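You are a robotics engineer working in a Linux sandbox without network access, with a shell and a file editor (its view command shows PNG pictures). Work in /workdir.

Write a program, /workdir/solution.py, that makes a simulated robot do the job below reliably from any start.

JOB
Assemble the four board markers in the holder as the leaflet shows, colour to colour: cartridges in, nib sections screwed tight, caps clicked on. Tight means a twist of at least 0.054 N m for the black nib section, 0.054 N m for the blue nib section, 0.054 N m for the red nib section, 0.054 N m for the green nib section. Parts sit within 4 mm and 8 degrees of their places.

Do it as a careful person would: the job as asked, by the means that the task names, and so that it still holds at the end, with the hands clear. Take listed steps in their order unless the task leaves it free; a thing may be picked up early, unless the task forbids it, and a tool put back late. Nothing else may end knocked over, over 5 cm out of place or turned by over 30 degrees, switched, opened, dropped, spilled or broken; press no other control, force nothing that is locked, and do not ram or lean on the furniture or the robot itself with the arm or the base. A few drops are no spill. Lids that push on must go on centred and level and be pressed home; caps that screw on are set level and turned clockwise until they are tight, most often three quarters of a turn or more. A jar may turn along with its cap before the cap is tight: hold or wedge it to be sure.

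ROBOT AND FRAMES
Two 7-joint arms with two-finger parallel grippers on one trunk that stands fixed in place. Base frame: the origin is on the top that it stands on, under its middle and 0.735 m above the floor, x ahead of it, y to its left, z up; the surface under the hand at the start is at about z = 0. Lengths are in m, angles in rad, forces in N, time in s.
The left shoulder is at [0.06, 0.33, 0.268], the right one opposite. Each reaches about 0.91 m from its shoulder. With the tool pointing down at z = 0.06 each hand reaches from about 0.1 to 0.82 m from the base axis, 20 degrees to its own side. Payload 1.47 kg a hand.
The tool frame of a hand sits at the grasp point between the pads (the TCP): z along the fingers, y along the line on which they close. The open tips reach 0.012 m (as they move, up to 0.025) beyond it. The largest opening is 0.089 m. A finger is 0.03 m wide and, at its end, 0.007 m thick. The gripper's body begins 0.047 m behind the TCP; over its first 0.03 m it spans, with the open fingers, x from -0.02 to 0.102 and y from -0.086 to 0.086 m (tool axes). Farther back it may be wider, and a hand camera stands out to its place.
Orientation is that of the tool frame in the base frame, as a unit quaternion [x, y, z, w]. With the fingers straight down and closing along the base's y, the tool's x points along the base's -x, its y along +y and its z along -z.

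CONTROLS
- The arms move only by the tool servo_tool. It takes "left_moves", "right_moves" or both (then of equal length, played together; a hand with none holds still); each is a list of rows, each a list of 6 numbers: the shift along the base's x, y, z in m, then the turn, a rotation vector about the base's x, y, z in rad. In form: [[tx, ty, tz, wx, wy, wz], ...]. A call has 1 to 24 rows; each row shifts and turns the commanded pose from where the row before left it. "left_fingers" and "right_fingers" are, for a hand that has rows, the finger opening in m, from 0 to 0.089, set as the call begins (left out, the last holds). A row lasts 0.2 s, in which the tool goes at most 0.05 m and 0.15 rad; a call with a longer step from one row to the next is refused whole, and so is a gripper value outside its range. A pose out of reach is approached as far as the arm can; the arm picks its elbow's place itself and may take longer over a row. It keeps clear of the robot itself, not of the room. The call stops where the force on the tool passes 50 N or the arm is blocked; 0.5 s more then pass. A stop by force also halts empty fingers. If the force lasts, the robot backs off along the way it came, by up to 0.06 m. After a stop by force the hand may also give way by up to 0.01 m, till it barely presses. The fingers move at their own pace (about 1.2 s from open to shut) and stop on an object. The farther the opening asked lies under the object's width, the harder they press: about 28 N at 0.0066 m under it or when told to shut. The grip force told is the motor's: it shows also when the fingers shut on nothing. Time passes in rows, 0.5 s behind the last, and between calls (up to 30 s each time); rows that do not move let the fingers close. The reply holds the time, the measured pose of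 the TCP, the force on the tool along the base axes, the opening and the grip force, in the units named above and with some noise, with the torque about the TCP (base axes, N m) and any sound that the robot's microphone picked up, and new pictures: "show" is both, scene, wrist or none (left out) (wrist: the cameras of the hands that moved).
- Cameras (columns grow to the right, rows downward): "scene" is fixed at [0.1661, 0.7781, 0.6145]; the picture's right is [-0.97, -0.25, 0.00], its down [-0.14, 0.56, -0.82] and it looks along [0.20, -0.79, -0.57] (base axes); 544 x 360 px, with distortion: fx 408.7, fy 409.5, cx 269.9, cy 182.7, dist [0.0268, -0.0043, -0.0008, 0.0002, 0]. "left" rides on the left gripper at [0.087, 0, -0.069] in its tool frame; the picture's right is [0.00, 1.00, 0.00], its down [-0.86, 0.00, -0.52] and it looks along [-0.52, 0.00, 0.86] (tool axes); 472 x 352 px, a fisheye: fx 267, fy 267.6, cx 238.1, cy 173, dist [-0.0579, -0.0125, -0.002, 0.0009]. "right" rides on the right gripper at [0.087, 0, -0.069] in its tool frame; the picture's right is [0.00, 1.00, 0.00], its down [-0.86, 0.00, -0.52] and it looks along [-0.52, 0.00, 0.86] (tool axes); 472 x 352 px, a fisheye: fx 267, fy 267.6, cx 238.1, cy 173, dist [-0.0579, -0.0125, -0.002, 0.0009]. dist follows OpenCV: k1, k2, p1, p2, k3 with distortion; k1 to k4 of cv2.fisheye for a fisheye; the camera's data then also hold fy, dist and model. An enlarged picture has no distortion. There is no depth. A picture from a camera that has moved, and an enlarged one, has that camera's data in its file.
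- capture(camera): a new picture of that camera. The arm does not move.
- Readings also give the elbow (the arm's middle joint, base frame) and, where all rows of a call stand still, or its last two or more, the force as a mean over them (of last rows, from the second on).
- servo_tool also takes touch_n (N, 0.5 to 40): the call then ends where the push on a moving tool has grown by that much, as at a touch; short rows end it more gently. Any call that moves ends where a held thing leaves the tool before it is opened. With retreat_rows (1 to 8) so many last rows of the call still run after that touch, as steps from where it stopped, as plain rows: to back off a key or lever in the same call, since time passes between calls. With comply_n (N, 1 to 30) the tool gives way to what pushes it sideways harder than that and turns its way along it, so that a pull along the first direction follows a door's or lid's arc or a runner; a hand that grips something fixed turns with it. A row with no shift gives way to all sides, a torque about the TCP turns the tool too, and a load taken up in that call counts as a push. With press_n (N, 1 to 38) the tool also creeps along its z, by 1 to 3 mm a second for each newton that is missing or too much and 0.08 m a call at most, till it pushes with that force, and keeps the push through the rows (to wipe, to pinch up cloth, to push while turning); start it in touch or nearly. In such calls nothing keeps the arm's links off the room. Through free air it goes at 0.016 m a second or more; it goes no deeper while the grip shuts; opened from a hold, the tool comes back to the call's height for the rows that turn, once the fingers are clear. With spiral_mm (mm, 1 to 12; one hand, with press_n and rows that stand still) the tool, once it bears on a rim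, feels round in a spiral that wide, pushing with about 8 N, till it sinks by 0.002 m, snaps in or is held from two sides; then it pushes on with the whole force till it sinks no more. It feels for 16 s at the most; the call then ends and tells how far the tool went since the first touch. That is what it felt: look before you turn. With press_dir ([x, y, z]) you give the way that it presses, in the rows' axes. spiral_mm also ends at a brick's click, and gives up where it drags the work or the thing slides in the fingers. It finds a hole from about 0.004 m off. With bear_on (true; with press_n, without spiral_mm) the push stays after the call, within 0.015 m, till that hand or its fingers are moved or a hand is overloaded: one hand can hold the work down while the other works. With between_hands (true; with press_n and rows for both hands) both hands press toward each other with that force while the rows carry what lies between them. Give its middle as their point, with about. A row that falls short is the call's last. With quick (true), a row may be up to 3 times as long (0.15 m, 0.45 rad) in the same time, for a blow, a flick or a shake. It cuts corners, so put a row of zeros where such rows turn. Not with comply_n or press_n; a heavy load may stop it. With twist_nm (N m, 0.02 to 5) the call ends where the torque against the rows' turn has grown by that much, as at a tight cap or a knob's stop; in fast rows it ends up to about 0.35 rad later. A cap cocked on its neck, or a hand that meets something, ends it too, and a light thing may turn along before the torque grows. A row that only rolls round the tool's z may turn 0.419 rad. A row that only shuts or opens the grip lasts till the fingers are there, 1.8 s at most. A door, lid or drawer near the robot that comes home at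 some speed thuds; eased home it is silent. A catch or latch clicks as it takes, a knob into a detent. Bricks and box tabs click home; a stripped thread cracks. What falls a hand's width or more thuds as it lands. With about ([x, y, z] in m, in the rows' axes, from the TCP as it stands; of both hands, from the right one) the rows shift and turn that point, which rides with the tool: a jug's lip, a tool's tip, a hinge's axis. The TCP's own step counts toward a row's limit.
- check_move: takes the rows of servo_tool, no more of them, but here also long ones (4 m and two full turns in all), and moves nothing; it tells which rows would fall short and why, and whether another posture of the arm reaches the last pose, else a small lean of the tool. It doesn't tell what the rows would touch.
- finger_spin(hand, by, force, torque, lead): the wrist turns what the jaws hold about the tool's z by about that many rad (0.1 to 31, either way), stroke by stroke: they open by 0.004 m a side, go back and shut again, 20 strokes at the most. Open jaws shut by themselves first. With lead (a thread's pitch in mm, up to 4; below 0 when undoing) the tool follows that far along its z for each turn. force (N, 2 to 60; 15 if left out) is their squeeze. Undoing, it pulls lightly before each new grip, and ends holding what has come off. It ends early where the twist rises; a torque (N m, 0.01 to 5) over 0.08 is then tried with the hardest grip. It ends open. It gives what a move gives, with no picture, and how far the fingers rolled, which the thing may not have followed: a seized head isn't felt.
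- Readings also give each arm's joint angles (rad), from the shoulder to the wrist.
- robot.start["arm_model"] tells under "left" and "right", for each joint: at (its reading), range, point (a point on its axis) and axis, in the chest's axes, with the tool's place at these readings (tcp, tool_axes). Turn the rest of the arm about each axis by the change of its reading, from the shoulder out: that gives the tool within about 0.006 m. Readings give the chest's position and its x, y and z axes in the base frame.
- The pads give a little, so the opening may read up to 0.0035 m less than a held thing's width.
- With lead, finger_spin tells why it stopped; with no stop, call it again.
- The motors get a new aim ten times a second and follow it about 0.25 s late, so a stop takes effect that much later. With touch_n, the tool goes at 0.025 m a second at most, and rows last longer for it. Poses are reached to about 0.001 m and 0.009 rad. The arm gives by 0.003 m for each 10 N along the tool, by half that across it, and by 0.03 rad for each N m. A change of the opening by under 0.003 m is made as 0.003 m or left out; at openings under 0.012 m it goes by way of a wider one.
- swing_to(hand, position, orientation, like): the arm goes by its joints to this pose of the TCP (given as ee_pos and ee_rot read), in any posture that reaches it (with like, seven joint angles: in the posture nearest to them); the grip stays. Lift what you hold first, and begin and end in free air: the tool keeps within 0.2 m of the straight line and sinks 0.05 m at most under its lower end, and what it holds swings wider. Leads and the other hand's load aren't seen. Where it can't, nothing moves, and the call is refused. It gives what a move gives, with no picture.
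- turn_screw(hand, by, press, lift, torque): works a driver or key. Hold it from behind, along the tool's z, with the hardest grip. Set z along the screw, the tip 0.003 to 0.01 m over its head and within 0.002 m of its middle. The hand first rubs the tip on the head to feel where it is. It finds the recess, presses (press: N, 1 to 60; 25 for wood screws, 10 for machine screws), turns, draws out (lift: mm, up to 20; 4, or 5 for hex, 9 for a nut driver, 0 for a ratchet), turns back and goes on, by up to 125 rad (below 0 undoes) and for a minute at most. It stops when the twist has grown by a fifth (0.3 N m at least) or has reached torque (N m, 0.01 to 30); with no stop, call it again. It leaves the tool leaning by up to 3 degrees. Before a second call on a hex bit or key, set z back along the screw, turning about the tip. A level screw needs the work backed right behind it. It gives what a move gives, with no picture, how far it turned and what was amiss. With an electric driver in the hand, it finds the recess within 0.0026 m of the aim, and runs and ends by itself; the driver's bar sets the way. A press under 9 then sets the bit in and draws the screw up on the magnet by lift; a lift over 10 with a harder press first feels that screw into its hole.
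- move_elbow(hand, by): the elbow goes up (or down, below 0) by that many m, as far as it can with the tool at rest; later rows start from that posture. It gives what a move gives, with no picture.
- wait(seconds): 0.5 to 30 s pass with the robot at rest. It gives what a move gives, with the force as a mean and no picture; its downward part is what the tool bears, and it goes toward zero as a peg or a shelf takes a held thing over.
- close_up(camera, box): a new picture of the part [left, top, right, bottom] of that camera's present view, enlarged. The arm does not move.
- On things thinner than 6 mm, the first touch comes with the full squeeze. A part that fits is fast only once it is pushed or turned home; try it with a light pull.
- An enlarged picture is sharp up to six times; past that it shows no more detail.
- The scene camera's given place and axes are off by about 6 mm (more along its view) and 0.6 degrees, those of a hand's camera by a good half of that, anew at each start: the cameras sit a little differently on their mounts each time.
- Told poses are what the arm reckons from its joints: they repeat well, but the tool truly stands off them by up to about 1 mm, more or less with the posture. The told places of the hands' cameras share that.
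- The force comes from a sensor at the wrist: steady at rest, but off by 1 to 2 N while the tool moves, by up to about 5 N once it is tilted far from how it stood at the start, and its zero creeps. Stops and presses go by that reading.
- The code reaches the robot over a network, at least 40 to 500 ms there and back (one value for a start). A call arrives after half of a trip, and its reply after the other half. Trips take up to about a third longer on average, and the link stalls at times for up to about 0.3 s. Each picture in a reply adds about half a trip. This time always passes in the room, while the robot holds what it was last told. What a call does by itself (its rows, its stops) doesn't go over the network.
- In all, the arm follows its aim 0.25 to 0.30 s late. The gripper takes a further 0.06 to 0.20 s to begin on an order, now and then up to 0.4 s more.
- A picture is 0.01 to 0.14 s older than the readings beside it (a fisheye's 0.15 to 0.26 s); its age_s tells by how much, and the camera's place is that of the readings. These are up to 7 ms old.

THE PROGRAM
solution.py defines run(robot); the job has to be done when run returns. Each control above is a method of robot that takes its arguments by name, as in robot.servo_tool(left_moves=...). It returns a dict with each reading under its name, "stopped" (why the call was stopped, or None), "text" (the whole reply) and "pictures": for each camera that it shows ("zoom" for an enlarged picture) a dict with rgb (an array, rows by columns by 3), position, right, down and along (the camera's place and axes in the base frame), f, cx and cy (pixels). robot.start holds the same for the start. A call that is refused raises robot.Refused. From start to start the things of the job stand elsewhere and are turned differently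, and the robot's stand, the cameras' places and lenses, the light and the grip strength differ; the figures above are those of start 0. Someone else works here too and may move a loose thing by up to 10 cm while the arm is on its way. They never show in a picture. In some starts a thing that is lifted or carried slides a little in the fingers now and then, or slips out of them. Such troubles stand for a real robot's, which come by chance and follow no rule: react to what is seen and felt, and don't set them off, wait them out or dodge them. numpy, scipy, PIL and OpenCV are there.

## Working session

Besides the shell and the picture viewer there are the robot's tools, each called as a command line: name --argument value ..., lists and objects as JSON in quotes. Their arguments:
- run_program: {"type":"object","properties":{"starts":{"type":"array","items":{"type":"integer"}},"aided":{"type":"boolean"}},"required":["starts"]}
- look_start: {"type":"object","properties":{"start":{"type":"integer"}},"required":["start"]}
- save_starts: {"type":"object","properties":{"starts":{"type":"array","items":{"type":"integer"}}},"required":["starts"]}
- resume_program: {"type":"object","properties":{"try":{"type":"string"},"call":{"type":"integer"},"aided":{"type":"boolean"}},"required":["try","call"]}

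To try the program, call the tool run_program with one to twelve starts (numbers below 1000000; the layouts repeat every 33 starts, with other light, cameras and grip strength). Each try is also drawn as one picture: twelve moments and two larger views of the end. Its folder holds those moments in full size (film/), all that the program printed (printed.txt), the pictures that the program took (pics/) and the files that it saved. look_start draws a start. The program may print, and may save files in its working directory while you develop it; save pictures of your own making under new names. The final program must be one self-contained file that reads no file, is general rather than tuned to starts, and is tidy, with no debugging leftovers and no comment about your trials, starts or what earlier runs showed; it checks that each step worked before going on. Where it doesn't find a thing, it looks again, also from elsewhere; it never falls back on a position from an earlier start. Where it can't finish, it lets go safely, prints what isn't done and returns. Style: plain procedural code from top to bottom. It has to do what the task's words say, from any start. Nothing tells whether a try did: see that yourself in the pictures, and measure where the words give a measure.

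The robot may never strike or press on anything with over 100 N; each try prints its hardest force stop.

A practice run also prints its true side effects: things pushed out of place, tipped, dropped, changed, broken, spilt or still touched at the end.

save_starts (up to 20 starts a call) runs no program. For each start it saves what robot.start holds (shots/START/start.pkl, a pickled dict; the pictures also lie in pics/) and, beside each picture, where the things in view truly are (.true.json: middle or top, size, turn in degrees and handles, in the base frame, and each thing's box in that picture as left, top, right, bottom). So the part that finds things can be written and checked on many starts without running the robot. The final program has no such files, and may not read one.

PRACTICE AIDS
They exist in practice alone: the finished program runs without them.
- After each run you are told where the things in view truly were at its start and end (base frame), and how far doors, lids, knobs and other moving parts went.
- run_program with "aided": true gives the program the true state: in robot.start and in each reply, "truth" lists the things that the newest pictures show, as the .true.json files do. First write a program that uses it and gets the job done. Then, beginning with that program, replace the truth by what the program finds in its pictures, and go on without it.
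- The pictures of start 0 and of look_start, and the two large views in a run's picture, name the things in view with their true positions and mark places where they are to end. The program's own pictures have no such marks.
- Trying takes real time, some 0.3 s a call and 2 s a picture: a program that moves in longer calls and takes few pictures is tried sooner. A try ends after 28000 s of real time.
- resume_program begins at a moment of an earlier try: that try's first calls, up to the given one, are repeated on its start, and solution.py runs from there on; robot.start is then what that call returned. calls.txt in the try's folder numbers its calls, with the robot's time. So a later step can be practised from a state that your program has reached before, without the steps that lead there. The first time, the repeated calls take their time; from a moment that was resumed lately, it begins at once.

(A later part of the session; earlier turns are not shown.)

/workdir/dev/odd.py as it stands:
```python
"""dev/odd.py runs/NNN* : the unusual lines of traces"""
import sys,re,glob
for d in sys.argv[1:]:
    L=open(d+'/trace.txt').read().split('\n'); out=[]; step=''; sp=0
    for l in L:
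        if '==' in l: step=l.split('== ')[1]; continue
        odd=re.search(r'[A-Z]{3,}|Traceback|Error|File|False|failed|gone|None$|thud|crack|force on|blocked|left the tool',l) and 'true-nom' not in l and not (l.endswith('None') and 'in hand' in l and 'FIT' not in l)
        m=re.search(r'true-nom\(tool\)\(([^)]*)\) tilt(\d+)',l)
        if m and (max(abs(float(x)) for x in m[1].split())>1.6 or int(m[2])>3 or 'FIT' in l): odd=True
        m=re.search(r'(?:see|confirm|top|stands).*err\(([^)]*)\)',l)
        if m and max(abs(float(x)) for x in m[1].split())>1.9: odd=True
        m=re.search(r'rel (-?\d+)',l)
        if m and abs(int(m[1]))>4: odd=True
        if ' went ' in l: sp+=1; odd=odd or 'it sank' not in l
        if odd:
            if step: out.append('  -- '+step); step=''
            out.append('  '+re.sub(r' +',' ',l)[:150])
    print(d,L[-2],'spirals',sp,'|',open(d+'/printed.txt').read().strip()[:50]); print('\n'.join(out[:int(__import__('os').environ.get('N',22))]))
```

run_program --starts '[2,6,10,12,13,14,20,21,22,23,24,26]' --aided true

```text
start 2: the program ran to its end; ended at 2862 s after 1792 calls; force stops 0; side effects: none; picture: runs/038_start2/film.png
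truly, at the start (base frame, m): marker holder middle [0.157, 0.059, 0.016], turned -91.0 degrees; black barrel middle [0.487, 0.215, 0.055], turned -90.0 degrees; black ink cartridge middle [0.487, 0.015, 0.06], turned -90.0 degrees; blue barrel middle [0.487, 0.315, 0.055], turned -90.0 degrees; blue ink cartridge middle [0.487, -0.085, 0.06], turned -90.0 degrees; red barrel middle [0.487, 0.165, 0.055], turned -90.0 degrees; red ink cartridge middle [0.487, 0.065, 0.06], turned -90.0 degrees; green barrel middle [0.487, 0.265, 0.055], turned -90.0 degrees; green ink cartridge middle [0.487, -0.035, 0.06], turned -90.0 degrees; black nib section middle [0.148, -0.112, 0.009], turned 9.0 degrees; black marker cap middle [0.452, -0.082, 0.019], turned 167.0 degrees; blue nib section middle [0.388, 0.091, 0.017], turned -157.0 degrees; blue marker cap middle [0.449, 0.051, 0.019], turned -85.0 degrees; red nib section middle [0.354, 0.25, 0.017], turned 40.0 degrees; red marker cap middle [0.552, -0.111, 0.015], turned 59.0 degrees; green nib section middle [0.391, 0.308, 0.017], turned 72.0 degrees
truly, at the end (base frame, m): marker holder middle [0.157, 0.061, 0.016], turned -91.0 degrees; black barrel middle [0.159, 0.136, 0.053], turned 33.0 degrees; black ink cartridge middle [0.159, 0.135, 0.062], turned -177.0 degrees; blue barrel middle [0.158, 0.086, 0.053], turned -176.0 degrees; blue ink cartridge middle [0.159, 0.085, 0.062], turned -176.0 degrees; red barrel middle [0.157, 0.036, 0.053], turned -157.0 degrees; red ink cartridge middle [0.157, 0.035, 0.062], turned 112.0 degrees; green barrel middle [0.156, -0.014, 0.053], turned -138.0 degrees; green ink cartridge middle [0.156, -0.015, 0.062], turned -82.0 degrees; black nib section middle [0.159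, 0.136, 0.114], turned 173.0 degrees; black marker cap middle [0.159, 0.136, 0.128], turned 164.0 degrees; blue nib section middle [0.158, 0.086, 0.114], turned 90.0 degrees; blue marker cap middle [0.158, 0.086, 0.128], turned 153.0 degrees; red nib section middle [0.157, 0.036, 0.114], turned 14.0 degrees; red marker cap middle [0.157, 0.036, 0.128], turned -75.0 degrees; green nib section middle [0.156, -0.015, 0.114], turned 5.0 degrees
All four markers are assembled.

start 6: the program ran to its end; ended at 3137 s after 2063 calls; force stops 0; side effects: none; picture: runs/038_start6/film.png
truly, at the start (base frame, m): marker holder middle [0.319, 0.106, 0.024], turned 97.0 degrees; black barrel middle [0.437, 0.215, 0.055], turned -90.0 degrees; black ink cartridge middle [0.437, 0.015, 0.06], turned -90.0 degrees; blue barrel middle [0.437, 0.315, 0.055], turned -90.0 degrees; blue ink cartridge middle [0.437, -0.085, 0.06], turned -90.0 degrees; red barrel middle [0.437, 0.165, 0.055], turned -90.0 degrees; red ink cartridge middle [0.437, 0.065, 0.06], turned -90.0 degrees; green barrel middle [0.437, 0.265, 0.055], turned -90.0 degrees; green ink cartridge middle [0.437, -0.035, 0.06], turned -90.0 degrees; black nib section middle [0.243, 0.261, 0.017], turned 120.0 degrees; black marker cap middle [0.461, 0.106, 0.019], turned -26.0 degrees; blue nib section middle [0.191, 0.168, 0.017], turned -88.0 degrees; blue marker cap middle [0.134, 0.23, 0.015], turned -148.0 degrees; red nib section middle [0.093, 0.121, 0.009], turned -49.0 degrees; red marker cap middle [0.32, -0.061, 0.019], turned -41.0 degrees; green nib section middle [0.404, 0.095, 0.017], turned -42.0 degrees
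truly, at the end (base frame, m): marker holder middle [0.32, 0.106, 0.024], turned 96.0 degrees; black barrel middle [0.329, 0.031, 0.061], turned 54.0 degrees; black ink cartridge middle [0.329, 0.031, 0.07], turned -5.0 degrees; blue barrel middle [0.323, 0.081, 0.061], turned 39.0 degrees; blue ink cartridge middle [0.324, 0.08, 0.07], turned 77.0 degrees; red barrel middle [0.317, 0.13, 0.061], turned 92.0 degrees; red ink cartridge middle [0.317, 0.13, 0.07], turned 79.0 degrees; green barrel middle [0.312, 0.18, 0.061], turned 83.0 degrees; green ink cartridge middle [0.313, 0.18, 0.07], turned 100.0 degrees; black nib section middle [0.329, 0.031, 0.122], turned 127.0 degrees; black marker cap middle [0.329, 0.031, 0.136], turned 10.0 degrees; blue nib section middle [0.323, 0.081, 0.122], turned -142.0 degrees; blue marker cap middle [0.323, 0.081, 0.136], turned 15.0 degrees; red nib section middle [0.317, 0.13, 0.122], turned 138.0 degrees; red marker cap middle [0.317, 0.13, 0.136], turned 15.0 degrees; green nib section middle [0.312, 0.18, 0.122], turned -155.0 degrees
All four markers are assembled.

start 10: the program ran to its end; ended at 3267 s after 2121 calls; force stops 0; side effects: none; picture: runs/038_start10/film.png
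truly, at the start (base frame, m): marker holder middle [0.311, 0.115, 0.024], turned -80.0 degrees; black barrel middle [0.437, 0.215, 0.055], turned -90.0 degrees; black ink cartridge middle [0.437, 0.015, 0.06], turned -90.0 degrees; blue barrel middle [0.437, 0.315, 0.055], turned -90.0 degrees; blue ink cartridge middle [0.437, -0.085, 0.06], turned -90.0 degrees; red barrel middle [0.437, 0.165, 0.055], turned -90.0 degrees; red ink cartridge middle [0.437, 0.065, 0.06], turned -90.0 degrees; green barrel middle [0.437, 0.265, 0.055], turned -90.0 degrees; green ink cartridge middle [0.437, -0.035, 0.06], turned -90.0 degrees; black nib section middle [0.398, 0.171, 0.017], turned -83.0 degrees; black marker cap middle [0.206, -0.002, 0.019], turned -179.0 degrees; blue nib section middle [0.36, 0.366, 0.017], turned 64.0 degrees; blue marker cap middle [0.192, 0.259, 0.019], turned -106.0 degrees; red nib section middle [0.384, 0.278, 0.017], turned 165.0 degrees; red marker cap middle [0.154, 0.208, 0.019], turned -134.0 degrees; green nib section middle [0.063, 0.218, 0.009], turned 61.0 degrees
truly, at the end (base frame, m): marker holder middle [0.313, 0.115, 0.024], turned -81.0 degrees; black barrel middle [0.301, 0.188, 0.061], turned 7.0 degrees; black ink cartridge middle [0.301, 0.188, 0.07], turned -49.0 degrees; blue barrel middle [0.309, 0.139, 0.061], turned 58.0 degrees; blue ink cartridge middle [0.308, 0.139, 0.07], turned 114.0 degrees; red barrel middle [0.317, 0.09, 0.061], turned -60.0 degrees; red ink cartridge middle [0.317, 0.09, 0.07], turned -172.0 degrees; green barrel middle [0.325, 0.04, 0.061], turned -115.0 degrees; green ink cartridge middle [0.325, 0.041, 0.07], turned -84.0 degrees; black nib section middle [0.301, 0.188, 0.122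], turned 146.0 degrees; black marker cap middle [0.301, 0.188, 0.136], turned 74.0 degrees; blue nib section middle [0.309, 0.139, 0.122], turned -138.0 degrees; blue marker cap middle [0.309, 0.139, 0.136], turned 10.0 degrees; red nib section middle [0.317, 0.09, 0.122], turned 140.0 degrees; red marker cap middle [0.317, 0.09, 0.136], turned 17.0 degrees; green nib section middle [0.325, 0.04, 0.122], turned -171.0 degrees
All four markers are assembled.

start 12: the program ran to its end; ended at 2149 s after 1434 calls; force stops 0; side effects: none; picture: runs/038_start12/film.png
truly, at the start (base frame, m): marker holder middle [0.382, 0.071, 0.024], turned 75.0 degrees; black barrel middle [0.487, 0.265, 0.055], turned -90.0 degrees; black ink cartridge middle [0.487, 0.065, 0.06], turned -90.0 degrees; blue barrel middle [0.487, 0.365, 0.055], turned -90.0 degrees; blue ink cartridge middle [0.487, -0.035, 0.06], turned -90.0 degrees; red barrel middle [0.487, 0.215, 0.055], turned -90.0 degrees; red ink cartridge middle [0.487, 0.115, 0.06], turned -90.0 degrees; green barrel middle [0.487, 0.315, 0.055], turned -90.0 degrees; green ink cartridge middle [0.487, 0.015, 0.06], turned -90.0 degrees; black nib section middle [0.177, 0.336, 0.009], turned -171.0 degrees; black marker cap middle [0.207, 0.262, 0.019], turned 17.0 degrees; blue nib section middle [0.214, 0.143, 0.017], turned -88.0 degrees; blue marker cap middle [0.252, 0.315, 0.019], turned -29.0 degrees; red nib section middle [0.154, 0.242, 0.009], turned 40.0 degrees; red marker cap middle [0.169, -0.011, 0.011], turned -100.0 degrees; green nib section middle [0.303, 0.202, 0.017], turned -72.0 degrees
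truly, at the end (base frame, m): marker holder middle [0.383, 0.071, 0.024], turned 75.0 degrees; black barrel middle [0.363, -0.002, 0.061], turned 38.0 degrees; black ink cartridge middle [0.363, -0.002, 0.07], turned 44.0 degrees; blue barrel middle [0.377, 0.046, 0.061], turned -31.0 degrees; blue ink cartridge middle [0.376, 0.046, 0.07], turned 59.0 degrees; red barrel middle [0.39, 0.094, 0.061], turned 44.0 degrees; red ink cartridge middle [0.39, 0.094, 0.07], turned 44.0 degrees; green barrel middle [0.403, 0.142, 0.061], turned 85.0 degrees; green ink cartridge middle [0.404, 0.142, 0.07], turned 80.0 degrees; black nib section middle [0.363, -0.002, 0.122], turned -53.0 degrees; black marker cap middle [0.363, -0.002, 0.136], turned -165.0 degrees; blue nib section middle [0.377, 0.046, 0.122], turned 133.0 degrees; blue marker cap middle [0.377, 0.046, 0.136], turned 0.0 degrees; red nib section middle [0.39, 0.094, 0.122], turned 109.0 degrees; red marker cap middle [0.39, 0.094, 0.136], turned 119.0 degrees; green nib section middle [0.403, 0.142, 0.122], turned -125.0 degrees
All four markers are assembled.

start 13: the program ran to its end; ended at 455 s after 331 calls; force stops 0; side effects: none; picture: runs/038_start13/film.png
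truly, at the start (base frame, m): marker holder middle [0.308, -0.117, 0.024], turned 176.0 degrees; black barrel middle [0.487, 0.215, 0.055], turned -90.0 degrees; black ink cartridge middle [0.487, 0.015, 0.06], turned -90.0 degrees; blue barrel middle [0.487, 0.315, 0.055], turned -90.0 degrees; blue ink cartridge middle [0.487, -0.085, 0.06], turned -90.0 degrees; red barrel middle [0.487, 0.165, 0.055], turned -90.0 degrees; red ink cartridge middle [0.487, 0.065, 0.06], turned -90.0 degrees; green barrel middle [0.487, 0.265, 0.055], turned -90.0 degrees; green ink cartridge middle [0.487, -0.035, 0.06], turned -90.0 degrees; black nib section middle [0.456, 0.151, 0.017], turned 9.0 degrees; black marker cap middle [0.45, -0.156, 0.011], turned -90.0 degrees; blue nib section middle [0.161, 0.057, 0.009], turned 111.0 degrees; blue marker cap middle [0.304, 0.368, 0.019], turned -44.0 degrees; red nib section middle [0.339, 0.013, 0.017], turned -106.0 degrees; red marker cap middle [0.19, 0.27, 0.016], turned -152.0 degrees; green nib section middle [0.37, 0.354, 0.017], turned -51.0 degrees
truly, at the end (base frame, m): marker holder middle [0.308, -0.117, 0.024], turned 176.0 degrees; black barrel middle [0.487, 0.215, 0.055], turned -90.0 degrees; black ink cartridge middle [0.487, 0.015, 0.06], turned -90.0 degrees; blue barrel middle [0.487, 0.315, 0.055], turned -90.0 degrees; blue ink cartridge middle [0.487, -0.085, 0.06], turned -90.0 degrees; red barrel middle [0.487, 0.165, 0.055], turned -90.0 degrees; red ink cartridge middle [0.487, 0.065, 0.06], turned -90.0 degrees; green barrel middle [0.487, 0.265, 0.055], turned -90.0 degrees; green ink cartridge middle [0.487, -0.035, 0.06], turned -90.0 degrees; black nib section middle [0.456, 0.151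, 0.017], turned 9.0 degrees; black marker cap middle [0.45, -0.156, 0.011], turned -90.0 degrees; blue nib section middle [0.161, 0.057, 0.009], turned 111.0 degrees; blue marker cap middle [0.304, 0.368, 0.019], turned -44.0 degrees; red nib section middle [0.339, 0.013, 0.017], turned -106.0 degrees; red marker cap middle [0.19, 0.27, 0.016], turned -152.0 degrees; green nib section middle [0.37, 0.354, 0.017], turned -51.0 degrees
Not done: black barrel, blue barrel, red barrel, green barrel, black cartridge, blue cartridge, red cartridge, green cartridge, black nib, blue nib, red nib, green nib, black cap, blue cap, red cap, green cap

start 14: the program ran to its end; ended at 1158 s after 811 calls; force stops 0; side effects: none; picture: runs/038_start14/film.png
truly, at the start (base frame, m): marker holder middle [0.216, -0.085, 0.024], turned 15.0 degrees; black barrel middle [0.487, 0.215, 0.055], turned -90.0 degrees; black ink cartridge middle [0.487, 0.015, 0.06], turned -90.0 degrees; blue barrel middle [0.487, 0.315, 0.055], turned -90.0 degrees; blue ink cartridge middle [0.487, -0.085, 0.06], turned -90.0 degrees; red barrel middle [0.487, 0.165, 0.055], turned -90.0 degrees; red ink cartridge middle [0.487, 0.065, 0.06], turned -90.0 degrees; green barrel middle [0.487, 0.265, 0.055], turned -90.0 degrees; green ink cartridge middle [0.487, -0.035, 0.06], turned -90.0 degrees; black nib section middle [0.297, 0.218, 0.017], turned 69.0 degrees; black marker cap middle [0.162, 0.048, 0.011], turned -162.0 degrees; blue nib section middle [0.332, 0.257, 0.017], turned 60.0 degrees; blue marker cap middle [0.489, 0.123, 0.019], turned -99.0 degrees; red nib section middle [0.417, 0.281, 0.017], turned 14.0 degrees; red marker cap middle [0.165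, 0.245, 0.011], turned 180.0 degrees; green nib section middle [0.223, 0.12, 0.017], turned 145.0 degrees
truly, at the end (base frame, m): marker holder middle [0.216, -0.085, 0.024], turned 15.0 degrees; black barrel middle [0.143, -0.104, 0.06], turned 150.0 degrees; black ink cartridge middle [0.144, -0.104, 0.069], turned -119.0 degrees; blue barrel middle [0.191, -0.092, 0.061], turned -120.0 degrees; blue ink cartridge middle [0.191, -0.092, 0.07], turned -134.0 degrees; red barrel middle [0.24, -0.079, 0.061], turned 165.0 degrees; red ink cartridge middle [0.24, -0.079, 0.07], turned -120.0 degrees; green barrel middle [0.288, -0.066, 0.061], turned -120.0 degrees; green ink cartridge middle [0.347, -0.024, 0.031], turned -80.0 degrees; black nib section middle [0.297, 0.218, 0.017], turned 69.0 degrees; black marker cap middle [0.162, 0.048, 0.011], turned -162.0 degrees; blue nib section middle [0.332, 0.257, 0.017], turned 60.0 degrees; blue marker cap middle [0.489, 0.123, 0.019], turned -99.0 degrees; red nib section middle [0.417, 0.281, 0.017], turned 14.0 degrees; red marker cap middle [0.165, 0.245, 0.011], turned 180.0 degrees; green nib section middle [0.223, 0.12, 0.017], turned 145.0 degrees
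Not done: green cartridge, black nib, blue nib, red nib, green nib, black cap, blue cap, red cap, green cap

start 20: the program ran to its end; ended at 2624 s after 1535 calls; force stops 0; side effects: none; picture: runs/038_start20/film.png
truly, at the start (base frame, m): marker holder middle [0.367, 0.075, 0.024], turned -90.0 degrees; black barrel middle [0.487, 0.215, 0.055], turned -90.0 degrees; black ink cartridge middle [0.487, 0.015, 0.06], turned -90.0 degrees; blue barrel middle [0.487, 0.315, 0.055], turned -90.0 degrees; blue ink cartridge middle [0.487, -0.085, 0.06], turned -90.0 degrees; red barrel middle [0.487, 0.165, 0.055], turned -90.0 degrees; red ink cartridge middle [0.487, 0.065, 0.06], turned -90.0 degrees; green barrel middle [0.487, 0.265, 0.055], turned -90.0 degrees; green ink cartridge middle [0.487, -0.035, 0.06], turned -90.0 degrees; black nib section middle [0.438, 0.147, 0.017], turned -53.0 degrees; black marker cap middle [0.36, -0.112, 0.019], turned 120.0 degrees; blue nib section middle [0.29, -0.046, 0.017], turned -133.0 degrees; blue marker cap middle [0.206, -0.07, 0.019], turned 158.0 degrees; red nib section middle [0.231, 0.145, 0.017], turned 162.0 degrees; red marker cap middle [0.174, 0.265, 0.011], turned -118.0 degrees; green nib section middle [0.409, 0.236, 0.017], turned -145.0 degrees
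truly, at the end (base frame, m): marker holder middle [0.368, 0.075, 0.024], turned -90.0 degrees; black barrel middle [0.368, 0.15, 0.061], turned -66.0 degrees; black ink cartridge middle [0.369, 0.15, 0.07], turned -70.0 degrees; blue barrel middle [0.368, 0.099, 0.061], turned 64.0 degrees; blue ink cartridge middle [0.368, 0.099, 0.07], turned 94.0 degrees; red barrel middle [0.368, 0.049, 0.061], turned 57.0 degrees; red ink cartridge middle [0.368, 0.049, 0.07], turned 58.0 degrees; green barrel middle [0.368, -0.001, 0.061], turned 67.0 degrees; green ink cartridge middle [0.368, -0.001, 0.07], turned 112.0 degrees; black nib section middle [0.368, 0.15, 0.122], turned 85.0 degrees; black marker cap middle [0.368, 0.15, 0.136], turned -128.0 degrees; blue nib section middle [0.368, 0.099, 0.122], turned 9.0 degrees; blue marker cap middle [0.368, 0.099, 0.136], turned -150.0 degrees; red nib section middle [0.368, 0.049, 0.122], turned 13.0 degrees; red marker cap middle [0.368, 0.049, 0.136], turned 120.0 degrees; green nib section middle [0.368, -0.001, 0.122], turned 7.0 degrees
All four markers are assembled.

start 21: the program ran to its end; ended at 2648 s after 1713 calls; force stops 0; side effects: none; picture: runs/038_start21/film.png
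truly, at the start (base frame, m): marker holder middle [0.342, 0.077, 0.024], turned -89.0 degrees; black barrel middle [0.46, 0.218, 0.055], turned -89.0 degrees; black ink cartridge middle [0.463, 0.018, 0.06], turned -89.0 degrees; blue barrel middle [0.459, 0.318, 0.055], turned -89.0 degrees; blue ink cartridge middle [0.464, -0.082, 0.06], turned -89.0 degrees; red barrel middle [0.461, 0.168, 0.055], turned -89.0 degrees; red ink cartridge middle [0.462, 0.068, 0.06], turned -89.0 degrees; green barrel middle [0.46, 0.268, 0.055], turned -89.0 degrees; green ink cartridge middle [0.464, -0.032, 0.06], turned -89.0 degrees; black nib section middle [0.249, -0.032, 0.017], turned -113.0 degrees; black marker cap middle [0.431, 0.018, 0.019], turned 0.0 degrees; blue nib section middle [0.176, 0.36, 0.017], turned 64.0 degrees; blue marker cap middle [0.177, 0.054, 0.019], turned -42.0 degrees; red nib section middle [0.231, 0.356, 0.017], turned 169.0 degrees; red marker cap middle [0.38, 0.253, 0.019], turned 51.0 degrees; green nib section middle [0.264, 0.21, 0.017], turned 148.0 degrees
truly, at the end (base frame, m): marker holder middle [0.344, 0.075, 0.024], turned -90.0 degrees; black barrel middle [0.344, 0.151, 0.061], turned 163.0 degrees; black ink cartridge middle [0.344, 0.15, 0.07], turned -3.0 degrees; blue barrel middle [0.344, 0.1, 0.061], turned -104.0 degrees; blue ink cartridge middle [0.344, 0.1, 0.07], turned -44.0 degrees; red barrel middle [0.344, 0.05, 0.061], turned -33.0 degrees; red ink cartridge middle [0.344, 0.05, 0.07], turned -81.0 degrees; green barrel middle [0.345, 0.0, 0.061], turned -43.0 degrees; green ink cartridge middle [0.344, -0.001, 0.07], turned -13.0 degrees; black nib section middle [0.344, 0.151, 0.122], turned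 -144.0 degrees; black marker cap middle [0.344, 0.151, 0.136], turned 19.0 degrees; blue nib section middle [0.344, 0.1, 0.122], turned -104.0 degrees; blue marker cap middle [0.344, 0.1, 0.136], turned -60.0 degrees; red nib section middle [0.344, 0.05, 0.122], turned -141.0 degrees; red marker cap middle [0.344, 0.05, 0.136], turned 180.0 degrees; green nib section middle [0.345, 0.0, 0.122], turned -118.0 degrees
All four markers are assembled.

start 22: the program ran to its end; ended at 2378 s after 1425 calls; force stops 0; side effects: none; picture: runs/038_start22/film.png
truly, at the start (base frame, m): marker holder middle [0.367, 0.075, 0.024], turned -90.0 degrees; black barrel middle [0.487, 0.215, 0.055], turned -90.0 degrees; black ink cartridge middle [0.487, 0.015, 0.06], turned -90.0 degrees; blue barrel middle [0.487, 0.315, 0.055], turned -90.0 degrees; blue ink cartridge middle [0.487, -0.085, 0.06], turned -90.0 degrees; red barrel middle [0.487, 0.165, 0.055], turned -90.0 degrees; red ink cartridge middle [0.487, 0.065, 0.06], turned -90.0 degrees; green barrel middle [0.487, 0.265, 0.055], turned -90.0 degrees; green ink cartridge middle [0.487, -0.035, 0.06], turned -90.0 degrees; black nib section middle [0.264, 0.059, 0.017], turned 72.0 degrees; black marker cap middle [0.164, -0.021, 0.011], turned -124.0 degrees; blue nib section middle [0.508, 0.361, 0.017], turned 73.0 degrees; blue marker cap middle [0.332, 0.263, 0.019], turned -162.0 degrees; red nib section middle [0.169, 0.159, 0.009], turned -161.0 degrees; red marker cap middle [0.279, -0.113, 0.019], turned 42.0 degrees; green nib section middle [0.444, 0.138, 0.017], turned 17.0 degrees
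truly, at the end (base frame, m): marker holder middle [0.368, 0.075, 0.024], turned -90.0 degrees; black barrel middle [0.368, 0.15, 0.061], turned -95.0 degrees; black ink cartridge middle [0.369, 0.15, 0.07], turned -95.0 degrees; blue barrel middle [0.368, 0.1, 0.061], turned -5.0 degrees; blue ink cartridge middle [0.369, 0.1, 0.07], turned -53.0 degrees; red barrel middle [0.368, 0.05, 0.061], turned -151.0 degrees; red ink cartridge middle [0.368, 0.05, 0.07], turned -83.0 degrees; green barrel middle [0.368, 0.0, 0.061], turned -81.0 degrees; green ink cartridge middle [0.369, 0.0, 0.07], turned -73.0 degrees; black nib section middle [0.368, 0.15, 0.122], turned 56.0 degrees; black marker cap middle [0.368, 0.15, 0.136], turned 60.0 degrees; blue nib section middle [0.368, 0.1, 0.122], turned 78.0 degrees; blue marker cap middle [0.368, 0.1, 0.136], turned 1.0 degrees; red nib section middle [0.368, 0.05, 0.122], turned 104.0 degrees; red marker cap middle [0.368, 0.05, 0.136], turned 152.0 degrees; green nib section middle [0.368, 0.0, 0.122], turned -110.0 degrees
All four markers are assembled.

start 23: the program ran to its end; ended at 935 s after 570 calls; force stops 0; side effects: none; picture: runs/038_start23/film.png
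truly, at the start (base frame, m): marker holder middle [0.334, 0.134, 0.024], turned -58.0 degrees; black barrel middle [0.456, 0.218, 0.055], turned -90.0 degrees; black ink cartridge middle [0.455, 0.018, 0.06], turned -90.0 degrees; blue barrel middle [0.457, 0.318, 0.055], turned -90.0 degrees; blue ink cartridge middle [0.454, -0.082, 0.06], turned -90.0 degrees; red barrel middle [0.456, 0.168, 0.055], turned -90.0 degrees; red ink cartridge middle [0.455, 0.068, 0.06], turned -90.0 degrees; green barrel middle [0.457, 0.268, 0.055], turned -90.0 degrees; green ink cartridge middle [0.454, -0.032, 0.06], turned -90.0 degrees; black nib section middle [0.11, 0.135, 0.009], turned -156.0 degrees; black marker cap middle [0.408, -0.109, 0.019], turned 138.0 degrees; blue nib section middle [0.549, 0.318, 0.009], turned -90.0 degrees; blue marker cap middle [0.402, 0.296, 0.019], turned -143.0 degrees; red nib section middle [0.142, 0.081, 0.009], turned 143.0 degrees; red marker cap middle [0.347, -0.096, 0.019], turned -133.0 degrees; green nib section middle [0.254, 0.265, 0.017], turned -131.0 degrees
truly, at the end (base frame, m): marker holder middle [0.333, 0.134, 0.024], turned -58.0 degrees; black barrel middle [0.294, 0.197, 0.061], turned -145.0 degrees; black ink cartridge middle [0.293, 0.197, 0.07], turned 162.0 degrees; blue barrel middle [0.32, 0.155, 0.061], turned -91.0 degrees; blue ink cartridge middle [0.32, 0.155, 0.07], turned -89.0 degrees; red barrel middle [0.347, 0.113, 0.061], turned -105.0 degrees; red ink cartridge middle [0.348, 0.113, 0.07], turned -107.0 degrees; green barrel middle [0.373, 0.07, 0.061], turned -59.0 degrees; green ink cartridge middle [0.373, 0.07, 0.07], turned -83.0 degrees; black nib section middle [0.294, 0.197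, 0.122], turned -156.0 degrees; black marker cap middle [0.408, -0.109, 0.019], turned 138.0 degrees; blue nib section middle [0.549, 0.318, 0.009], turned -90.0 degrees; blue marker cap middle [0.402, 0.296, 0.019], turned -143.0 degrees; red nib section middle [0.142, 0.081, 0.009], turned 143.0 degrees; red marker cap middle [0.347, -0.096, 0.019], turned -133.0 degrees; green nib section middle [0.254, 0.265, 0.017], turned -131.0 degrees
Not done: blue nib, red nib, green nib, black cap, blue cap, red cap, green cap

start 24: the program ran to its end; ended at 2138 s after 1439 calls; force stops 0; side effects: none; picture: runs/038_start24/film.png
truly, at the start (base frame, m): marker holder middle [0.343, 0.037, 0.024], turned -156.0 degrees; black barrel middle [0.487, 0.215, 0.055], turned -90.0 degrees; black ink cartridge middle [0.487, 0.015, 0.06], turned -90.0 degrees; blue barrel middle [0.487, 0.315, 0.055], turned -90.0 degrees; blue ink cartridge middle [0.487, -0.085, 0.06], turned -90.0 degrees; red barrel middle [0.487, 0.165, 0.055], turned -90.0 degrees; red ink cartridge middle [0.487, 0.065, 0.06], turned -90.0 degrees; green barrel middle [0.487, 0.265, 0.055], turned -90.0 degrees; green ink cartridge middle [0.487, -0.035, 0.06], turned -90.0 degrees; black nib section middle [0.439, 0.16, 0.017], turned -63.0 degrees; black marker cap middle [0.422, 0.216, 0.019], turned 173.0 degrees; blue nib section middle [0.174, 0.189, 0.009], turned -154.0 degrees; blue marker cap middle [0.443, 0.262, 0.019], turned -105.0 degrees; red nib section middle [0.14, 0.068, 0.009], turned 124.0 degrees; red marker cap middle [0.309, 0.224, 0.019], turned -75.0 degrees; green nib section middle [0.447, 0.339, 0.017], turned 99.0 degrees
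truly, at the end (base frame, m): marker holder middle [0.344, 0.036, 0.024], turned -157.0 degrees; black barrel middle [0.413, 0.066, 0.061], turned 42.0 degrees; black ink cartridge middle [0.414, 0.066, 0.07], turned 88.0 degrees; blue barrel middle [0.367, 0.046, 0.061], turned 42.0 degrees; blue ink cartridge middle [0.368, 0.046, 0.07], turned 103.0 degrees; red barrel middle [0.321, 0.026, 0.061], turned -89.0 degrees; red ink cartridge middle [0.321, 0.025, 0.07], turned 122.0 degrees; green barrel middle [0.275, 0.006, 0.061], turned -138.0 degrees; green ink cartridge middle [0.275, 0.006, 0.07], turned -79.0 degrees; black nib section middle [0.413, 0.066, 0.122], turned -139.0 degrees; black marker cap middle [0.413, 0.066, 0.136], turned 75.0 degrees; blue nib section middle [0.367, 0.046, 0.122], turned -17.0 degrees; blue marker cap middle [0.367, 0.046, 0.136], turned 87.0 degrees; red nib section middle [0.321, 0.026, 0.122], turned 18.0 degrees; red marker cap middle [0.321, 0.026, 0.136], turned -74.0 degrees; green nib section middle [0.275, 0.006, 0.122], turned -124.0 degrees
All four markers are assembled.

start 26: the program ran to its end; ended at 2265 s after 1488 calls; force stops 0; side effects: none; picture: runs/038_start26/film.png
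truly, at the start (base frame, m): marker holder middle [0.353, -0.037, 0.024], turned -95.0 degrees; black barrel middle [0.487, 0.215, 0.055], turned -90.0 degrees; black ink cartridge middle [0.487, 0.015, 0.06], turned -90.0 degrees; blue barrel middle [0.487, 0.315, 0.055], turned -90.0 degrees; blue ink cartridge middle [0.487, -0.085, 0.06], turned -90.0 degrees; red barrel middle [0.487, 0.165, 0.055], turned -90.0 degrees; red ink cartridge middle [0.487, 0.065, 0.06], turned -90.0 degrees; green barrel middle [0.487, 0.265, 0.055], turned -90.0 degrees; green ink cartridge middle [0.487, -0.035, 0.06], turned -90.0 degrees; black nib section middle [0.457, 0.393, 0.009], turned 96.0 degrees; black marker cap middle [0.252, 0.212, 0.019], turned -17.0 degrees; blue nib section middle [0.289, 0.2, 0.017], turned 167.0 degrees; blue marker cap middle [0.203, 0.117, 0.019], turned -131.0 degrees; red nib section middle [0.507, 0.396, 0.009], turned 83.0 degrees; red marker cap middle [0.165, -0.083, 0.011], turned 7.0 degrees; green nib section middle [0.188, 0.182, 0.013], turned 154.0 degrees
truly, at the end (base frame, m): marker holder middle [0.354, -0.038, 0.024], turned -96.0 degrees; black barrel middle [0.362, 0.036, 0.061], turned 38.0 degrees; black ink cartridge middle [0.362, 0.037, 0.07], turned 23.0 degrees; blue barrel middle [0.357, -0.013, 0.061], turned 9.0 degrees; blue ink cartridge middle [0.357, -0.013, 0.07], turned 69.0 degrees; red barrel middle [0.352, -0.063, 0.061], turned 29.0 degrees; red ink cartridge middle [0.351, -0.063, 0.07], turned 57.0 degrees; green barrel middle [0.347, -0.113, 0.061], turned 39.0 degrees; green ink cartridge middle [0.347, -0.113, 0.07], turned 84.0 degrees; black nib section middle [0.362, 0.036, 0.122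], turned -22.0 degrees; black marker cap middle [0.362, 0.036, 0.136], turned 16.0 degrees; blue nib section middle [0.357, -0.013, 0.122], turned 8.0 degrees; blue marker cap middle [0.357, -0.013, 0.136], turned 180.0 degrees; red nib section middle [0.352, -0.063, 0.122], turned 91.0 degrees; red marker cap middle [0.352, -0.063, 0.136], turned -20.0 degrees; green nib section middle [0.347, -0.113, 0.122], turned -5.0 degrees
All four markers are assembled.
```

```bash
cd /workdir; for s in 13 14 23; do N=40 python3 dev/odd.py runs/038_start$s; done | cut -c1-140
```

```text
runs/038_start13 331 real 435 sim 455.4 spirals 0 | Not done: black barrel, blue barrel, red barrel, g
  188 confirm black cap True 0.64->0.64 (455.2 146.5 17.4) err(5.2 302.5 6.4) tilt90
  200 confirm black nib False 0.44->0.40 (447.0 -152.6 9.0) err(-9.0 -303.6 -8.0) tilt98
  200 confirm black nib False 0.40->0.37 (194.0 235.4 11.4) err(-262.0 84.4 -5.6) tilt98
  214 confirm black nib False 0.37->0.31 (196.7 236.4 12.0) err(-259.3 85.4 -5.0) tilt98
  314 confirm black nib False 0.41->0.44 (450.6 -151.7 10.2) err(-5.4 -302.7 -6.8) tilt98
  327 confirm black nib False 0.31->0.27 (374.0 342.2 10.5) err(-82.0 191.2 -6.5) tilt98
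  327 stock False holder 0.9138484187312312 missing [('nib', 'black')] [0.69, 0.63, 0.59, 0.54, 0.54, 0.54, 0.53, 0.52, 0.96, 0.95, 0.92, 0.
  327 LAY_DOWN
  330 LAY_DOWN
runs/038_start14 811 real 902 sim 1157.5 spirals 2 | Not done: green cartridge, black nib, blue nib, re
  -- barrel black
  223 in hand 0.66/0.34 FIT (-0.6 -0.3 -2.1) turn -0.002 true-nom(tool)(-1.0 -0.4 -0.6) tilt0
  226 ! servo went [-0.0034, 0.0002, -0.002]
  -- cartridge green
  421 ! swing stopped (left hand): the held thing left the tool; the commanded pose is now the measured one heard: thud | stopped (left hand
  421 TRAVEL FAILED
  421 LAY_DOWN
  422 LOOK_FOR cartridge green
  457 LAY_DOWN
  466 LOOK_FOR cartridge green
  487 confirm green cartridge True 0.43->0.44 (349.2 39.7 13.3) err(-15.8 -15.3 -0.7) tilt90
  495 see 0.33 moved (0.3 0.3 -0.0) err(-15.5 -15.0 -0.2) tilt90
  515 in hand 0.71/0.33 FIT (1.4 0.2 4.0) turn -0.035 true-nom(tool)(21.2 -0.1 6.3) tilt180
  522 ! servo heard: thud
  524 LOOK_FOR_HOLDER (215.9 -84.6 39.9)
  536 find_holder None
  614 STANDS NOT 0.25 err(-58.8 -42.4 38.4) tilt69
  614 LOOK_FOR cartridge green
  702 confirm green cartridge False 0.31->0.32 (363.4 -14.7 18.5) err(16.4 9.3 -12.5) tilt69
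  807 confirm green cartridge False 0.32->0.29 (363.8 -15.0 17.7) err(16.8 9.0 -13.3) tilt69
  807 NOT FOUND
  807 FAILED cartridge green
  807 LAY_DOWN
  810 LAY_DOWN
runs/038_start23 570 real 797 sim 934.6 spirals 1 | Not done: blue nib, red nib, green nib, black cap,
  -- barrel black
  218 ! servo went [-0.0009, 0.0022, 0.0001]
  -- nib blue
  567 FAILED nib blue
  567 LAY_DOWN
  569 LAY_DOWN
```

```bash
cd /workdir; sed -i "s/'FIT' in l): odd=True/'FIT' in l): odd=True\n        if 'LAY_DOWN' in l or 'LOOK_FOR ' in l: odd=False/; s/if ' went ' in l: sp+=1; odd=odd or 'it sank' not in l/if ' went ' in l: sp+=1; odd=False/" dev/odd.py; for s in 2 6 10 12 20 21 22 24 26; do N=24 python3 dev/odd.py runs/038_start$s; done | cut -c1-130 | sed 's/it found no way there; nothing moved//; s/stopped (left hand): //'
```

```text
runs/038_start2 1792 real 2039 sim 2861.8 spirals 6 | All four markers are assembled.
  -- barrel blue
  238 COME_DOWN gone
  238 TAKE gone
  -- cartridge red
  408 ! servo stopped in row 6 (left hand): the held thing left the tool; the commanded pose is now the measured one 
  409 TAKE gone
  431 DRAG left b-100 open+0 roll0.0 grip0.2 cost1.9 (41.1 18.2 0.0)
  472 confirm red cartridge True 0.61->0.64 (433.8 97.2 16.0) err(-1.2 0.2 2.0) tilt90
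  538 in hand 0.61/0.39 FIT (-1.8 -0.5 4.3) turn -0.070 true-nom(tool)(0.1 -0.4 1.5) tilt1
  549 LOOK_FOR_HOLDER (156.7 59.6 33.3)
  -- nib blue
  808 COME_DOWN gone
  808 TAKE gone
  -- nib red
  1013 in hand 0.66/0.52 nom (-1.0 -0.0 -0.5) turn 0.104 true-nom(tool)(-0.6 0.1 0.9) tilt4
  -- nib green
  1165 target 0.33 err(-0.4 -0.2 0.7) tilt0 None
  1166 LOOK_FOR_HOLDER (156.1 61.3 33.3)
  -- cap black
  1385 REFUSED swing_to left [2.17, -1.33, -0.01, 2.26, 0.04, 1.51, 1.21] 
  -- cap red
  1516 DRAG left b130 open+0 roll-0.3 grip0.7 cost4.0 (10.6 -22.6 0.0)
  1522 see 0.68 moved (2.3 -0.3 0.0) err(2.0 0.8 0.4) tilt106
runs/038_start6 2063 real 2365 sim 3136.7 spirals 1 | All four markers are assembled.
  -- barrel black
  326 in hand 0.76/0.40 FIT (0.0 -0.0 -2.2) turn 0.005 true-nom(tool)(0.7 0.6 -2.6) tilt0
  -- barrel green
  420 LOOK_FOR_HOLDER (319.4 106.3 40.3)
  -- cartridge green
  544 in hand 0.39/0.33 nom (-0.6 -0.0 1.5) turn -0.005 true-nom(tool)(0.6 0.3 2.0) tilt0
  -- nib black
  629 in hand 0.41/0.14 FIT (7.0 0.3 3.3) turn 0.054 true-nom(tool)(-6.9 0.6 6.9) tilt20
  648 top 0.06 (0.3 3.0 0.5) [-0.014 -0.027] err(-65.3 -20.1 111.8) tilt98 rolls [-2.1 2. ] left rel 0
  649 LOOK_FOR_HOLDER (319.7 106.9 40.3)
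  672 top 0.07 (2.6 2.4 0.5) [-0.032 -0.004] err(-63.5 -20.8 111.8) tilt98 rolls [-2.1 2. ] left rel 0
  673 screw gone
  765 in hand 0.64/0.32 nom (0.8 0.1 -1.3) turn 0.094 true-nom(tool)(0.3 -0.0 0.3) tilt7
  785 top 0.86 (-0.7 -0.1 0.5) [-0.001 -0.001] err(0.9 -0.3 0.8) tilt0 rolls [-2.1 2. ] left rel 128
  902 top 0.84 (0.3 -0.7 -5.6) [-0.001 -0.004] err(-0.2 0.1 0.7) tilt0 rolls [-2.1 2. ] left rel 128
  -- nib red
  1075 REFUSED swing_to right [1.21, 0.17, 0.09, 1.88, 0.2, 1.3, -0.42] 
  1078 REFUSED swing_to right [1.21, 0.17, 0.09, 1.88, 0.2, 1.3, -0.42] 
  1081 REFUSED swing_to right [1.21, 0.17, 0.09, 1.88, 0.2, 1.3, -0.42] 
  1081 TRAVEL FAILED
  1081 COME_DOWN blocked
  1081 TAKE blocked
  1116 REFUSED swing_to left [0.27, -0.73, 0.64, 2.6, -2.59, -1.13, -0.98] 
  1119 REFUSED swing_to left [0.27, -0.73, 0.64, 2.6, -2.59, -1.13, -0.98] 
runs/038_start10 2121 real 2402 sim 3266.7 spirals 2 | All four markers are assembled.
  120 confirm blue cap True 0.91->0.86 (191.3 259.7 16.8) err(-0.7 0.7 -2.2) tilt90
  141 REFUSED swing_to left [0.13, 0.51, 1.85, 2.03, -0.76, 1.47, 0.14] 
  144 REFUSED swing_to left [0.13, 0.51, 1.85, 2.03, -0.76, 1.47, 0.14] 
  147 REFUSED swing_to left [0.13, 0.51, 1.85, 2.03, -0.76, 1.47, 0.14] 
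  147 TRAVEL FAILED
  -- nib black
  502 DRAG left b-80 open+0 roll-0.0 grip0.2 cost2.1 (-23.1 -9.6 0.0)
  -- nib red
  901 top 0.47 (0.6 0.5 0.1) [ 0.068 -0.083] err(-10.2 -4.1 -2.4) tilt38 rolls [-2.1 2. ] left rel 0
  926 ! servo the held thing left the tool; the commanded pose is now the measured one 
  938 ! servo stopped in row 3 (left hand): the held thing left the tool; the commanded pose is now the measured one 
  971 ! servo the held thing left the tool; the commanded pose is now the measured one 
  1008 top 0.05 (1.7 4.2 -2.6) [0.007 0.014] err(90.5 77.8 108.9) tilt99 rolls [-2.1 2. ] left rel -24
  1009 screw failed
  1020 top 0.07 (-4.7 4.2 1.1) [ 0.013 -0.007] err(84.2 77.3 112.7) tilt99 rolls [-2. 2.1] left rel -24
  1021 LOOK_FOR_HOLDER (311.5 114.9 40.6)
  1042 top 0.06 (0.6 5.2 -1.5) [ 0.004 -0.008] err(90.4 78.5 110.0) tilt99 rolls [-2. 2.1] left rel -24
  1043 screw gone
  1064 DRAG left b-100 open+0 roll-0.0 grip0.2 cost1.9 (25.0 1.0 0.0)
  1201 top 0.91 (-0.2 -0.4 0.4) [ 0.006 -0.007] err(-0.4 -0.2 0.9) tilt0 rolls [-2. 2.1] left rel 177
  1321 top 0.90 (0.2 -1.4 -5.6) [ 0.002 -0.003] err(-0.0 -0.1 0.9) tilt0 rolls [-2. 2.1] left rel 177
  -- nib green
  1326 REFUSED swing_to right [0.31, 0.02, 1.06, 2.22, 0.89, 0.9, -2.26] 
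  1329 REFUSED swing_to right [0.31, 0.02, 1.06, 2.22, 0.89, 0.9, -2.26] 
runs/038_start12 1434 real 1724 sim 2148.7 spirals 1 | All four markers are assembled.
  -- barrel blue
  255 in hand 0.59/0.41 nom (-1.2 0.2 -0.5) turn -0.014 true-nom(tool)(0.2 -0.6 -1.8) tilt0
runs/038_start20 1535 real 1870 sim 2623.9 spirals 2 | All four markers are assembled.
  -- cap black
  1184 ! servo stopped in row 6 (left hand): the held thing left the tool; the commanded pose is now the measured one 
  1185 TAKE gone
runs/038_start21 1713 real 1991 sim 2648.3 spirals 2 | All four markers are assembled.
  175 confirm blue nib True 0.76->0.94 (175.1 360.6 19.0) err(-0.9 0.6 2.0) tilt98
  -- nib black
  454 top 0.48 (-1.2 -3.7 1.4) [ 0.059 -0.044] err(0.8 5.9 -1.1) tilt26 rolls [-1.8 2.3] left rel 0
  510 ! servo the held thing left the tool; the commanded pose is now the measured one 
  573 top -0.01 (0.4 1.0 0.1) [-0.019 -0.022] err(23.6 -73.8 111.6) tilt99 rolls [-1.8 2.3] left rel 106
  574 screw failed
  587 top 0.04 (2.8 2.7 3.3) [0.004 0.007] err(26.5 -71.5 114.9) tilt99 rolls [-2.6 1.5] left rel 106
  588 LOOK_FOR_HOLDER (341.6 77.7 40.5)
  615 top 0.10 (6.5 -0.3 2.2) [-0.012 0.007] err(31.2 -75.4 113.7) tilt99 rolls [-2.6 1.5] left rel 106
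  616 screw gone
  734 top 0.89 (-0.6 0.2 -0.6) [ 0.001 -0.004] err(-0.6 0.8 -0.1) tilt0 rolls [-1.8 2.3] left rel 99
  839 top 0.87 (-0.0 -0.7 -6.3) [0.005 0.005] err(-0.9 0.1 0.2) tilt0 rolls [-1.8 2.3] left rel 99
  -- nib blue
  847 see 0.73 moved (1.8 -1.6 0.0) err(0.9 -1.0 2.0) tilt98
  -- cap black
  1354 see 0.32 moved (2.5 -0.3 0.0) err(2.1 1.6 -0.6) tilt90
  -- cap blue
  1484 ! swing heard: thud
  1485 ! swing the held thing left the tool; the commanded pose is now the measured one stopped (left hand): 
  1485 TRAVEL FAILED
runs/038_start22 1425 real 1792 sim 2378.3 spirals 1 | All four markers are assembled.
  -- barrel green
  302 in hand 0.67/0.24 FIT (-0.4 -0.3 -2.3) turn -0.003 true-nom(tool)(-1.2 0.1 -0.0) tilt1
  -- nib red
  797 REFUSED swing_to left [-0.42, -0.61, 0.34, 2.62, -1.86, -0.16, -0.81] 
  -- cap blue
  1249 in hand 0.71/0.40 nom (-0.8 -0.2 -0.8) turn 0.021 true-nom(tool)(0.6 -0.2 -1.7) tilt0
runs/038_start24 1439 real 1657 sim 2137.9 spirals 0 | All four markers are assembled.

runs/038_start26 1488 real 1787 sim 2264.8 spirals 3 | All four markers are assembled.
  -- barrel red
  274 in hand 0.70/0.11 FIT (-6.9 -0.1 3.5) turn -0.118 true-nom(tool)(-0.5 -0.0 -5.1) tilt0
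  -- cartridge blue
  364 LOOK_FOR_HOLDER (352.9 -36.8 39.7)
  -- nib green
  959 see 0.58 moved (-0.8 -0.5 0.0) err(3.1 -0.5 2.6) tilt117
  -- cap black
  1199 in hand 0.77/0.10 FIT (-1.3 -0.1 -1.8) turn 0.059 true-nom(tool)(-0.5 -0.6 -3.2) tilt1
  -- cap blue
  1276 in hand 0.49/0.07 FIT (-2.4 -0.6 -0.7) turn 0.017 true-nom(tool)(-0.8 0.3 -1.9) tilt2
  -- cap red
  1326 see 0.00 moved (0.0 0.0 -0.0) err(41.1 -85.3 -0.6) tilt90
  1326 COME_DOWN gone
  1326 TAKE gone
```

```bash
cd /workdir; f(){ awk -v a=$2 -v b=$3 '$1>=a && $1<=b' runs/038_start$1/trace.txt | cut -c1-150; }; f 6 600 648; echo; f 6 740 770; echo; f 10 855 901; echo; f 21 405 454; echo; f 2 232 238;  f 2 800 830; echo; f 26 255 280; awk '$1>=880 && $1<=886' runs/038_start10/log.txt | cut -c1-200 | sed 's/ q\[[^]]*\]//'; awk '$1>=432 && $1<=440' runs/038_start21/log.txt | cut -c1-200 | sed 's/ q\[[^]]*\]//'
```

```text
601   confirm black nib True 0.75->0.80 (199.1 37.4 17.4) err(1.1 0.4 0.4) tilt98
601  take left b-60 open+16 roll0.0 grip2.8 cost10.4
609   see 0.81 moved (-0.5 0.2 -0.0) err(0.6 0.6 -0.0) tilt98
629  in hand 0.41/0.14 FIT (7.0 0.3 3.3) turn 0.054 true-nom(tool)(-6.9 0.6 6.9) tilt20
629  target 0.48 err(2.4 0.6 1.2) tilt0 (0.5 0.4 0.0)
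633  lower_in (-0.3 0.6 1.0)
648   top 0.06 (0.3 3.0 0.5) [-0.014 -0.027] err(-65.3 -20.1 111.8) tilt98 rolls [-2.1  2. ] left rel 0

745   see 0.80 moved (-0.1 -0.1 -0.0) err(0.8 -0.1 -0.0) tilt98
765  in hand 0.64/0.32 nom (0.8 0.1 -1.3) turn 0.094 true-nom(tool)(0.3 -0.0 0.3) tilt7
765  target 0.47 err(1.9 0.3 1.8) tilt0 (0.5 0.3 0.0)
769  lower_in (-0.0 -0.2 3.4)

860   see 0.94 moved (1.4 -2.1 -0.0) err(1.6 -1.1 -0.0) tilt98
883  in hand 0.59/0.47 nom (-0.5 -0.6 0.0) turn 0.034 true-nom(tool)(0.2 1.2 1.4) tilt0
883  target 0.45 err(1.1 -1.4 1.5) tilt0 (1.4 -1.6 0.0)
886     ! servo  went [-0.0012, -0.0008, -0.0002]
886  lower_in (-1.5 -0.8 6.1)
901   top 0.47 (0.6 0.5 0.1) [ 0.068 -0.083] err(-10.2 -4.1 -2.4) tilt38 rolls [-2.1  2. ] left rel 0

407  stands 0.81 err(0.8 1.2 0.0) tilt0
407 == nib black
407  take left b90 open+16 roll-0.0 grip3.1 cost11.0
412   see 0.80 moved (0.3 -0.0 -0.0) err(0.4 1.2 -0.0) tilt98
433  in hand 0.78/0.69 nom (0.4 0.2 -0.0) turn 0.008 true-nom(tool)(0.2 -0.6 -0.0) tilt1
435  target holder 0.35 (-0.2 -2.6 0.0)
438     ! servo  went [0.0012, -0.0006, -0.0002]
438  lower_in (1.5 -1.2 5.8)
454   top 0.48 (-1.2 -3.7 1.4) [ 0.059 -0.044] err(0.8 5.9 -1.1) tilt26 rolls [-1.8  2.3] left rel 0

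232  stands 0.65 err(-0.1 -0.2 0.8) tilt0
232 == barrel blue
232  take left b-15 open+16 roll0.0 grip2.8 cost9.0
238   see 0.29 moved (1.7 0.9 -0.0) err(-0.1 1.9 -0.5) tilt0
238   COME_DOWN gone
238  TAKE gone
800  screw done
800 == nib blue
800  take left b-75 open+16 roll-0.0 grip2.8 cost9.7
808   see 0.95 moved (-2.7 9.4 -0.0) err(-0.2 0.3 -0.0) tilt99
808   COME_DOWN gone
808  TAKE gone
809  LOOK_FOR nib blue

255  stands 0.64 err(-1.1 -0.1 -0.8) tilt0
255 == barrel red
255  take left b-0 open+16 roll0.0 grip2.5 cost8.1
261   see 0.58 moved (-0.4 -0.1 0.0) err(-0.5 -0.1 -0.5) tilt0
274  in hand 0.70/0.11 FIT (-6.9 -0.1 3.5) turn -0.118 true-nom(tool)(-0.5 -0.0 -5.1) tilt0
274  target holder 0.63 (-0.5 -0.5 0.0)
279     ! servo it sank and be went [-0.0025, -0.0021, -0.0192]
279  lower_in (-2.6 -1.9 -2.4)
881 1361.8 servo_tool left 23x(-0.3 0.1 -114.0)[-0. -0. -0.] {'touch_n': 3} -> (297.9 80.1 154.5) F[-3.4, -0.7, -4.1] T-0.14 w0.0192  
882 1363.0 wait right {'seconds': 0.6} -> (297.5 -329.6 445.2) F[0.3, 0.3, 0.7] T0.0 w0.0396  
884 1364.2 servo_tool left 1x(1.5 -1.7 -4.9)[0. 0. 0.] {} -> (299.8 78.0 149.4) F[-3.4, -0.6, -4.2] T-0.16 w0.0192  
885 1367.1 servo_tool left 17x(0.0 0.0 -32.7)[0. 0. 0.] {'touch_n': 2} -> (299.4 78.8 132.1) F[-3.6, -0.7, -2.4] T-0.15 w0.0192 stopped in row 12 (left h
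886 1384.3 servo_tool left 4x(0.0 0.0 0.0)[0. 0. 0.] {'press_n': 4, 'spiral_mm': 4, 'press_dir': [0, 0, -1]} -> (298.1 77.4 131.8) F[-3.5, -0.4, -0.5] T-0.19 w0.0192 q[1.72, 0.26, -0.25, 2.45, -1.03, 
432 707.6 wait right {'seconds': 0.6} -> (297.4 -329.9 445.5) F[0.5, 0.2, -0.4] T0.0 w0.04  
434 709.1 wait right {'seconds': 0.6} -> (297.4 -329.9 445.5) F[0.4, 0.2, -0.5] T0.0 w0.04  
436 710.2 servo_tool left 1x(-0.1 -2.4 -6.3)[ 0. -0.  0.] {} -> (353.1 162.8 145.2) F[-1.0, -0.3, -0.4] T0.07 w0.0192  
437 713.2 servo_tool left 17x(0.0 0.0 -32.5)[0. 0. 0.] {'touch_n': 2} -> (352.7 162.6 127.9) F[-0.9, -0.4, 0.3] T0.02 w0.0192 stopped in row 11 (left hand
438 730.4 servo_tool left 4x(0.0 0.0 0.0)[0. 0. 0.] {'press_n': 4, 'spiral_mm': 4, 'press_dir': [0, 0, -1]} -> (354.3 161.7 127.5) F[-0.9, -0.3, 3.3] T0.04 w0.0192 q[-0.82, 0.89, 0.81, 2.06, 0.46, 1.6
439 731.7 servo_tool left 1x(0.0 0.0 0.0)[0. 0. 0.] {'left_fingers': 0.0356} -> (354.2 161.9 126.6) F[-0.9, -0.5, -0.5] T0.02 w0.0355  
440 733.5 servo_tool left 6x(0.0 0.0 113.4)[0. 0. 0.] {} -> (353.2 162.3 240.2) F[-1.0, -0.4, -0.4] T0.04 w0.0355  
```

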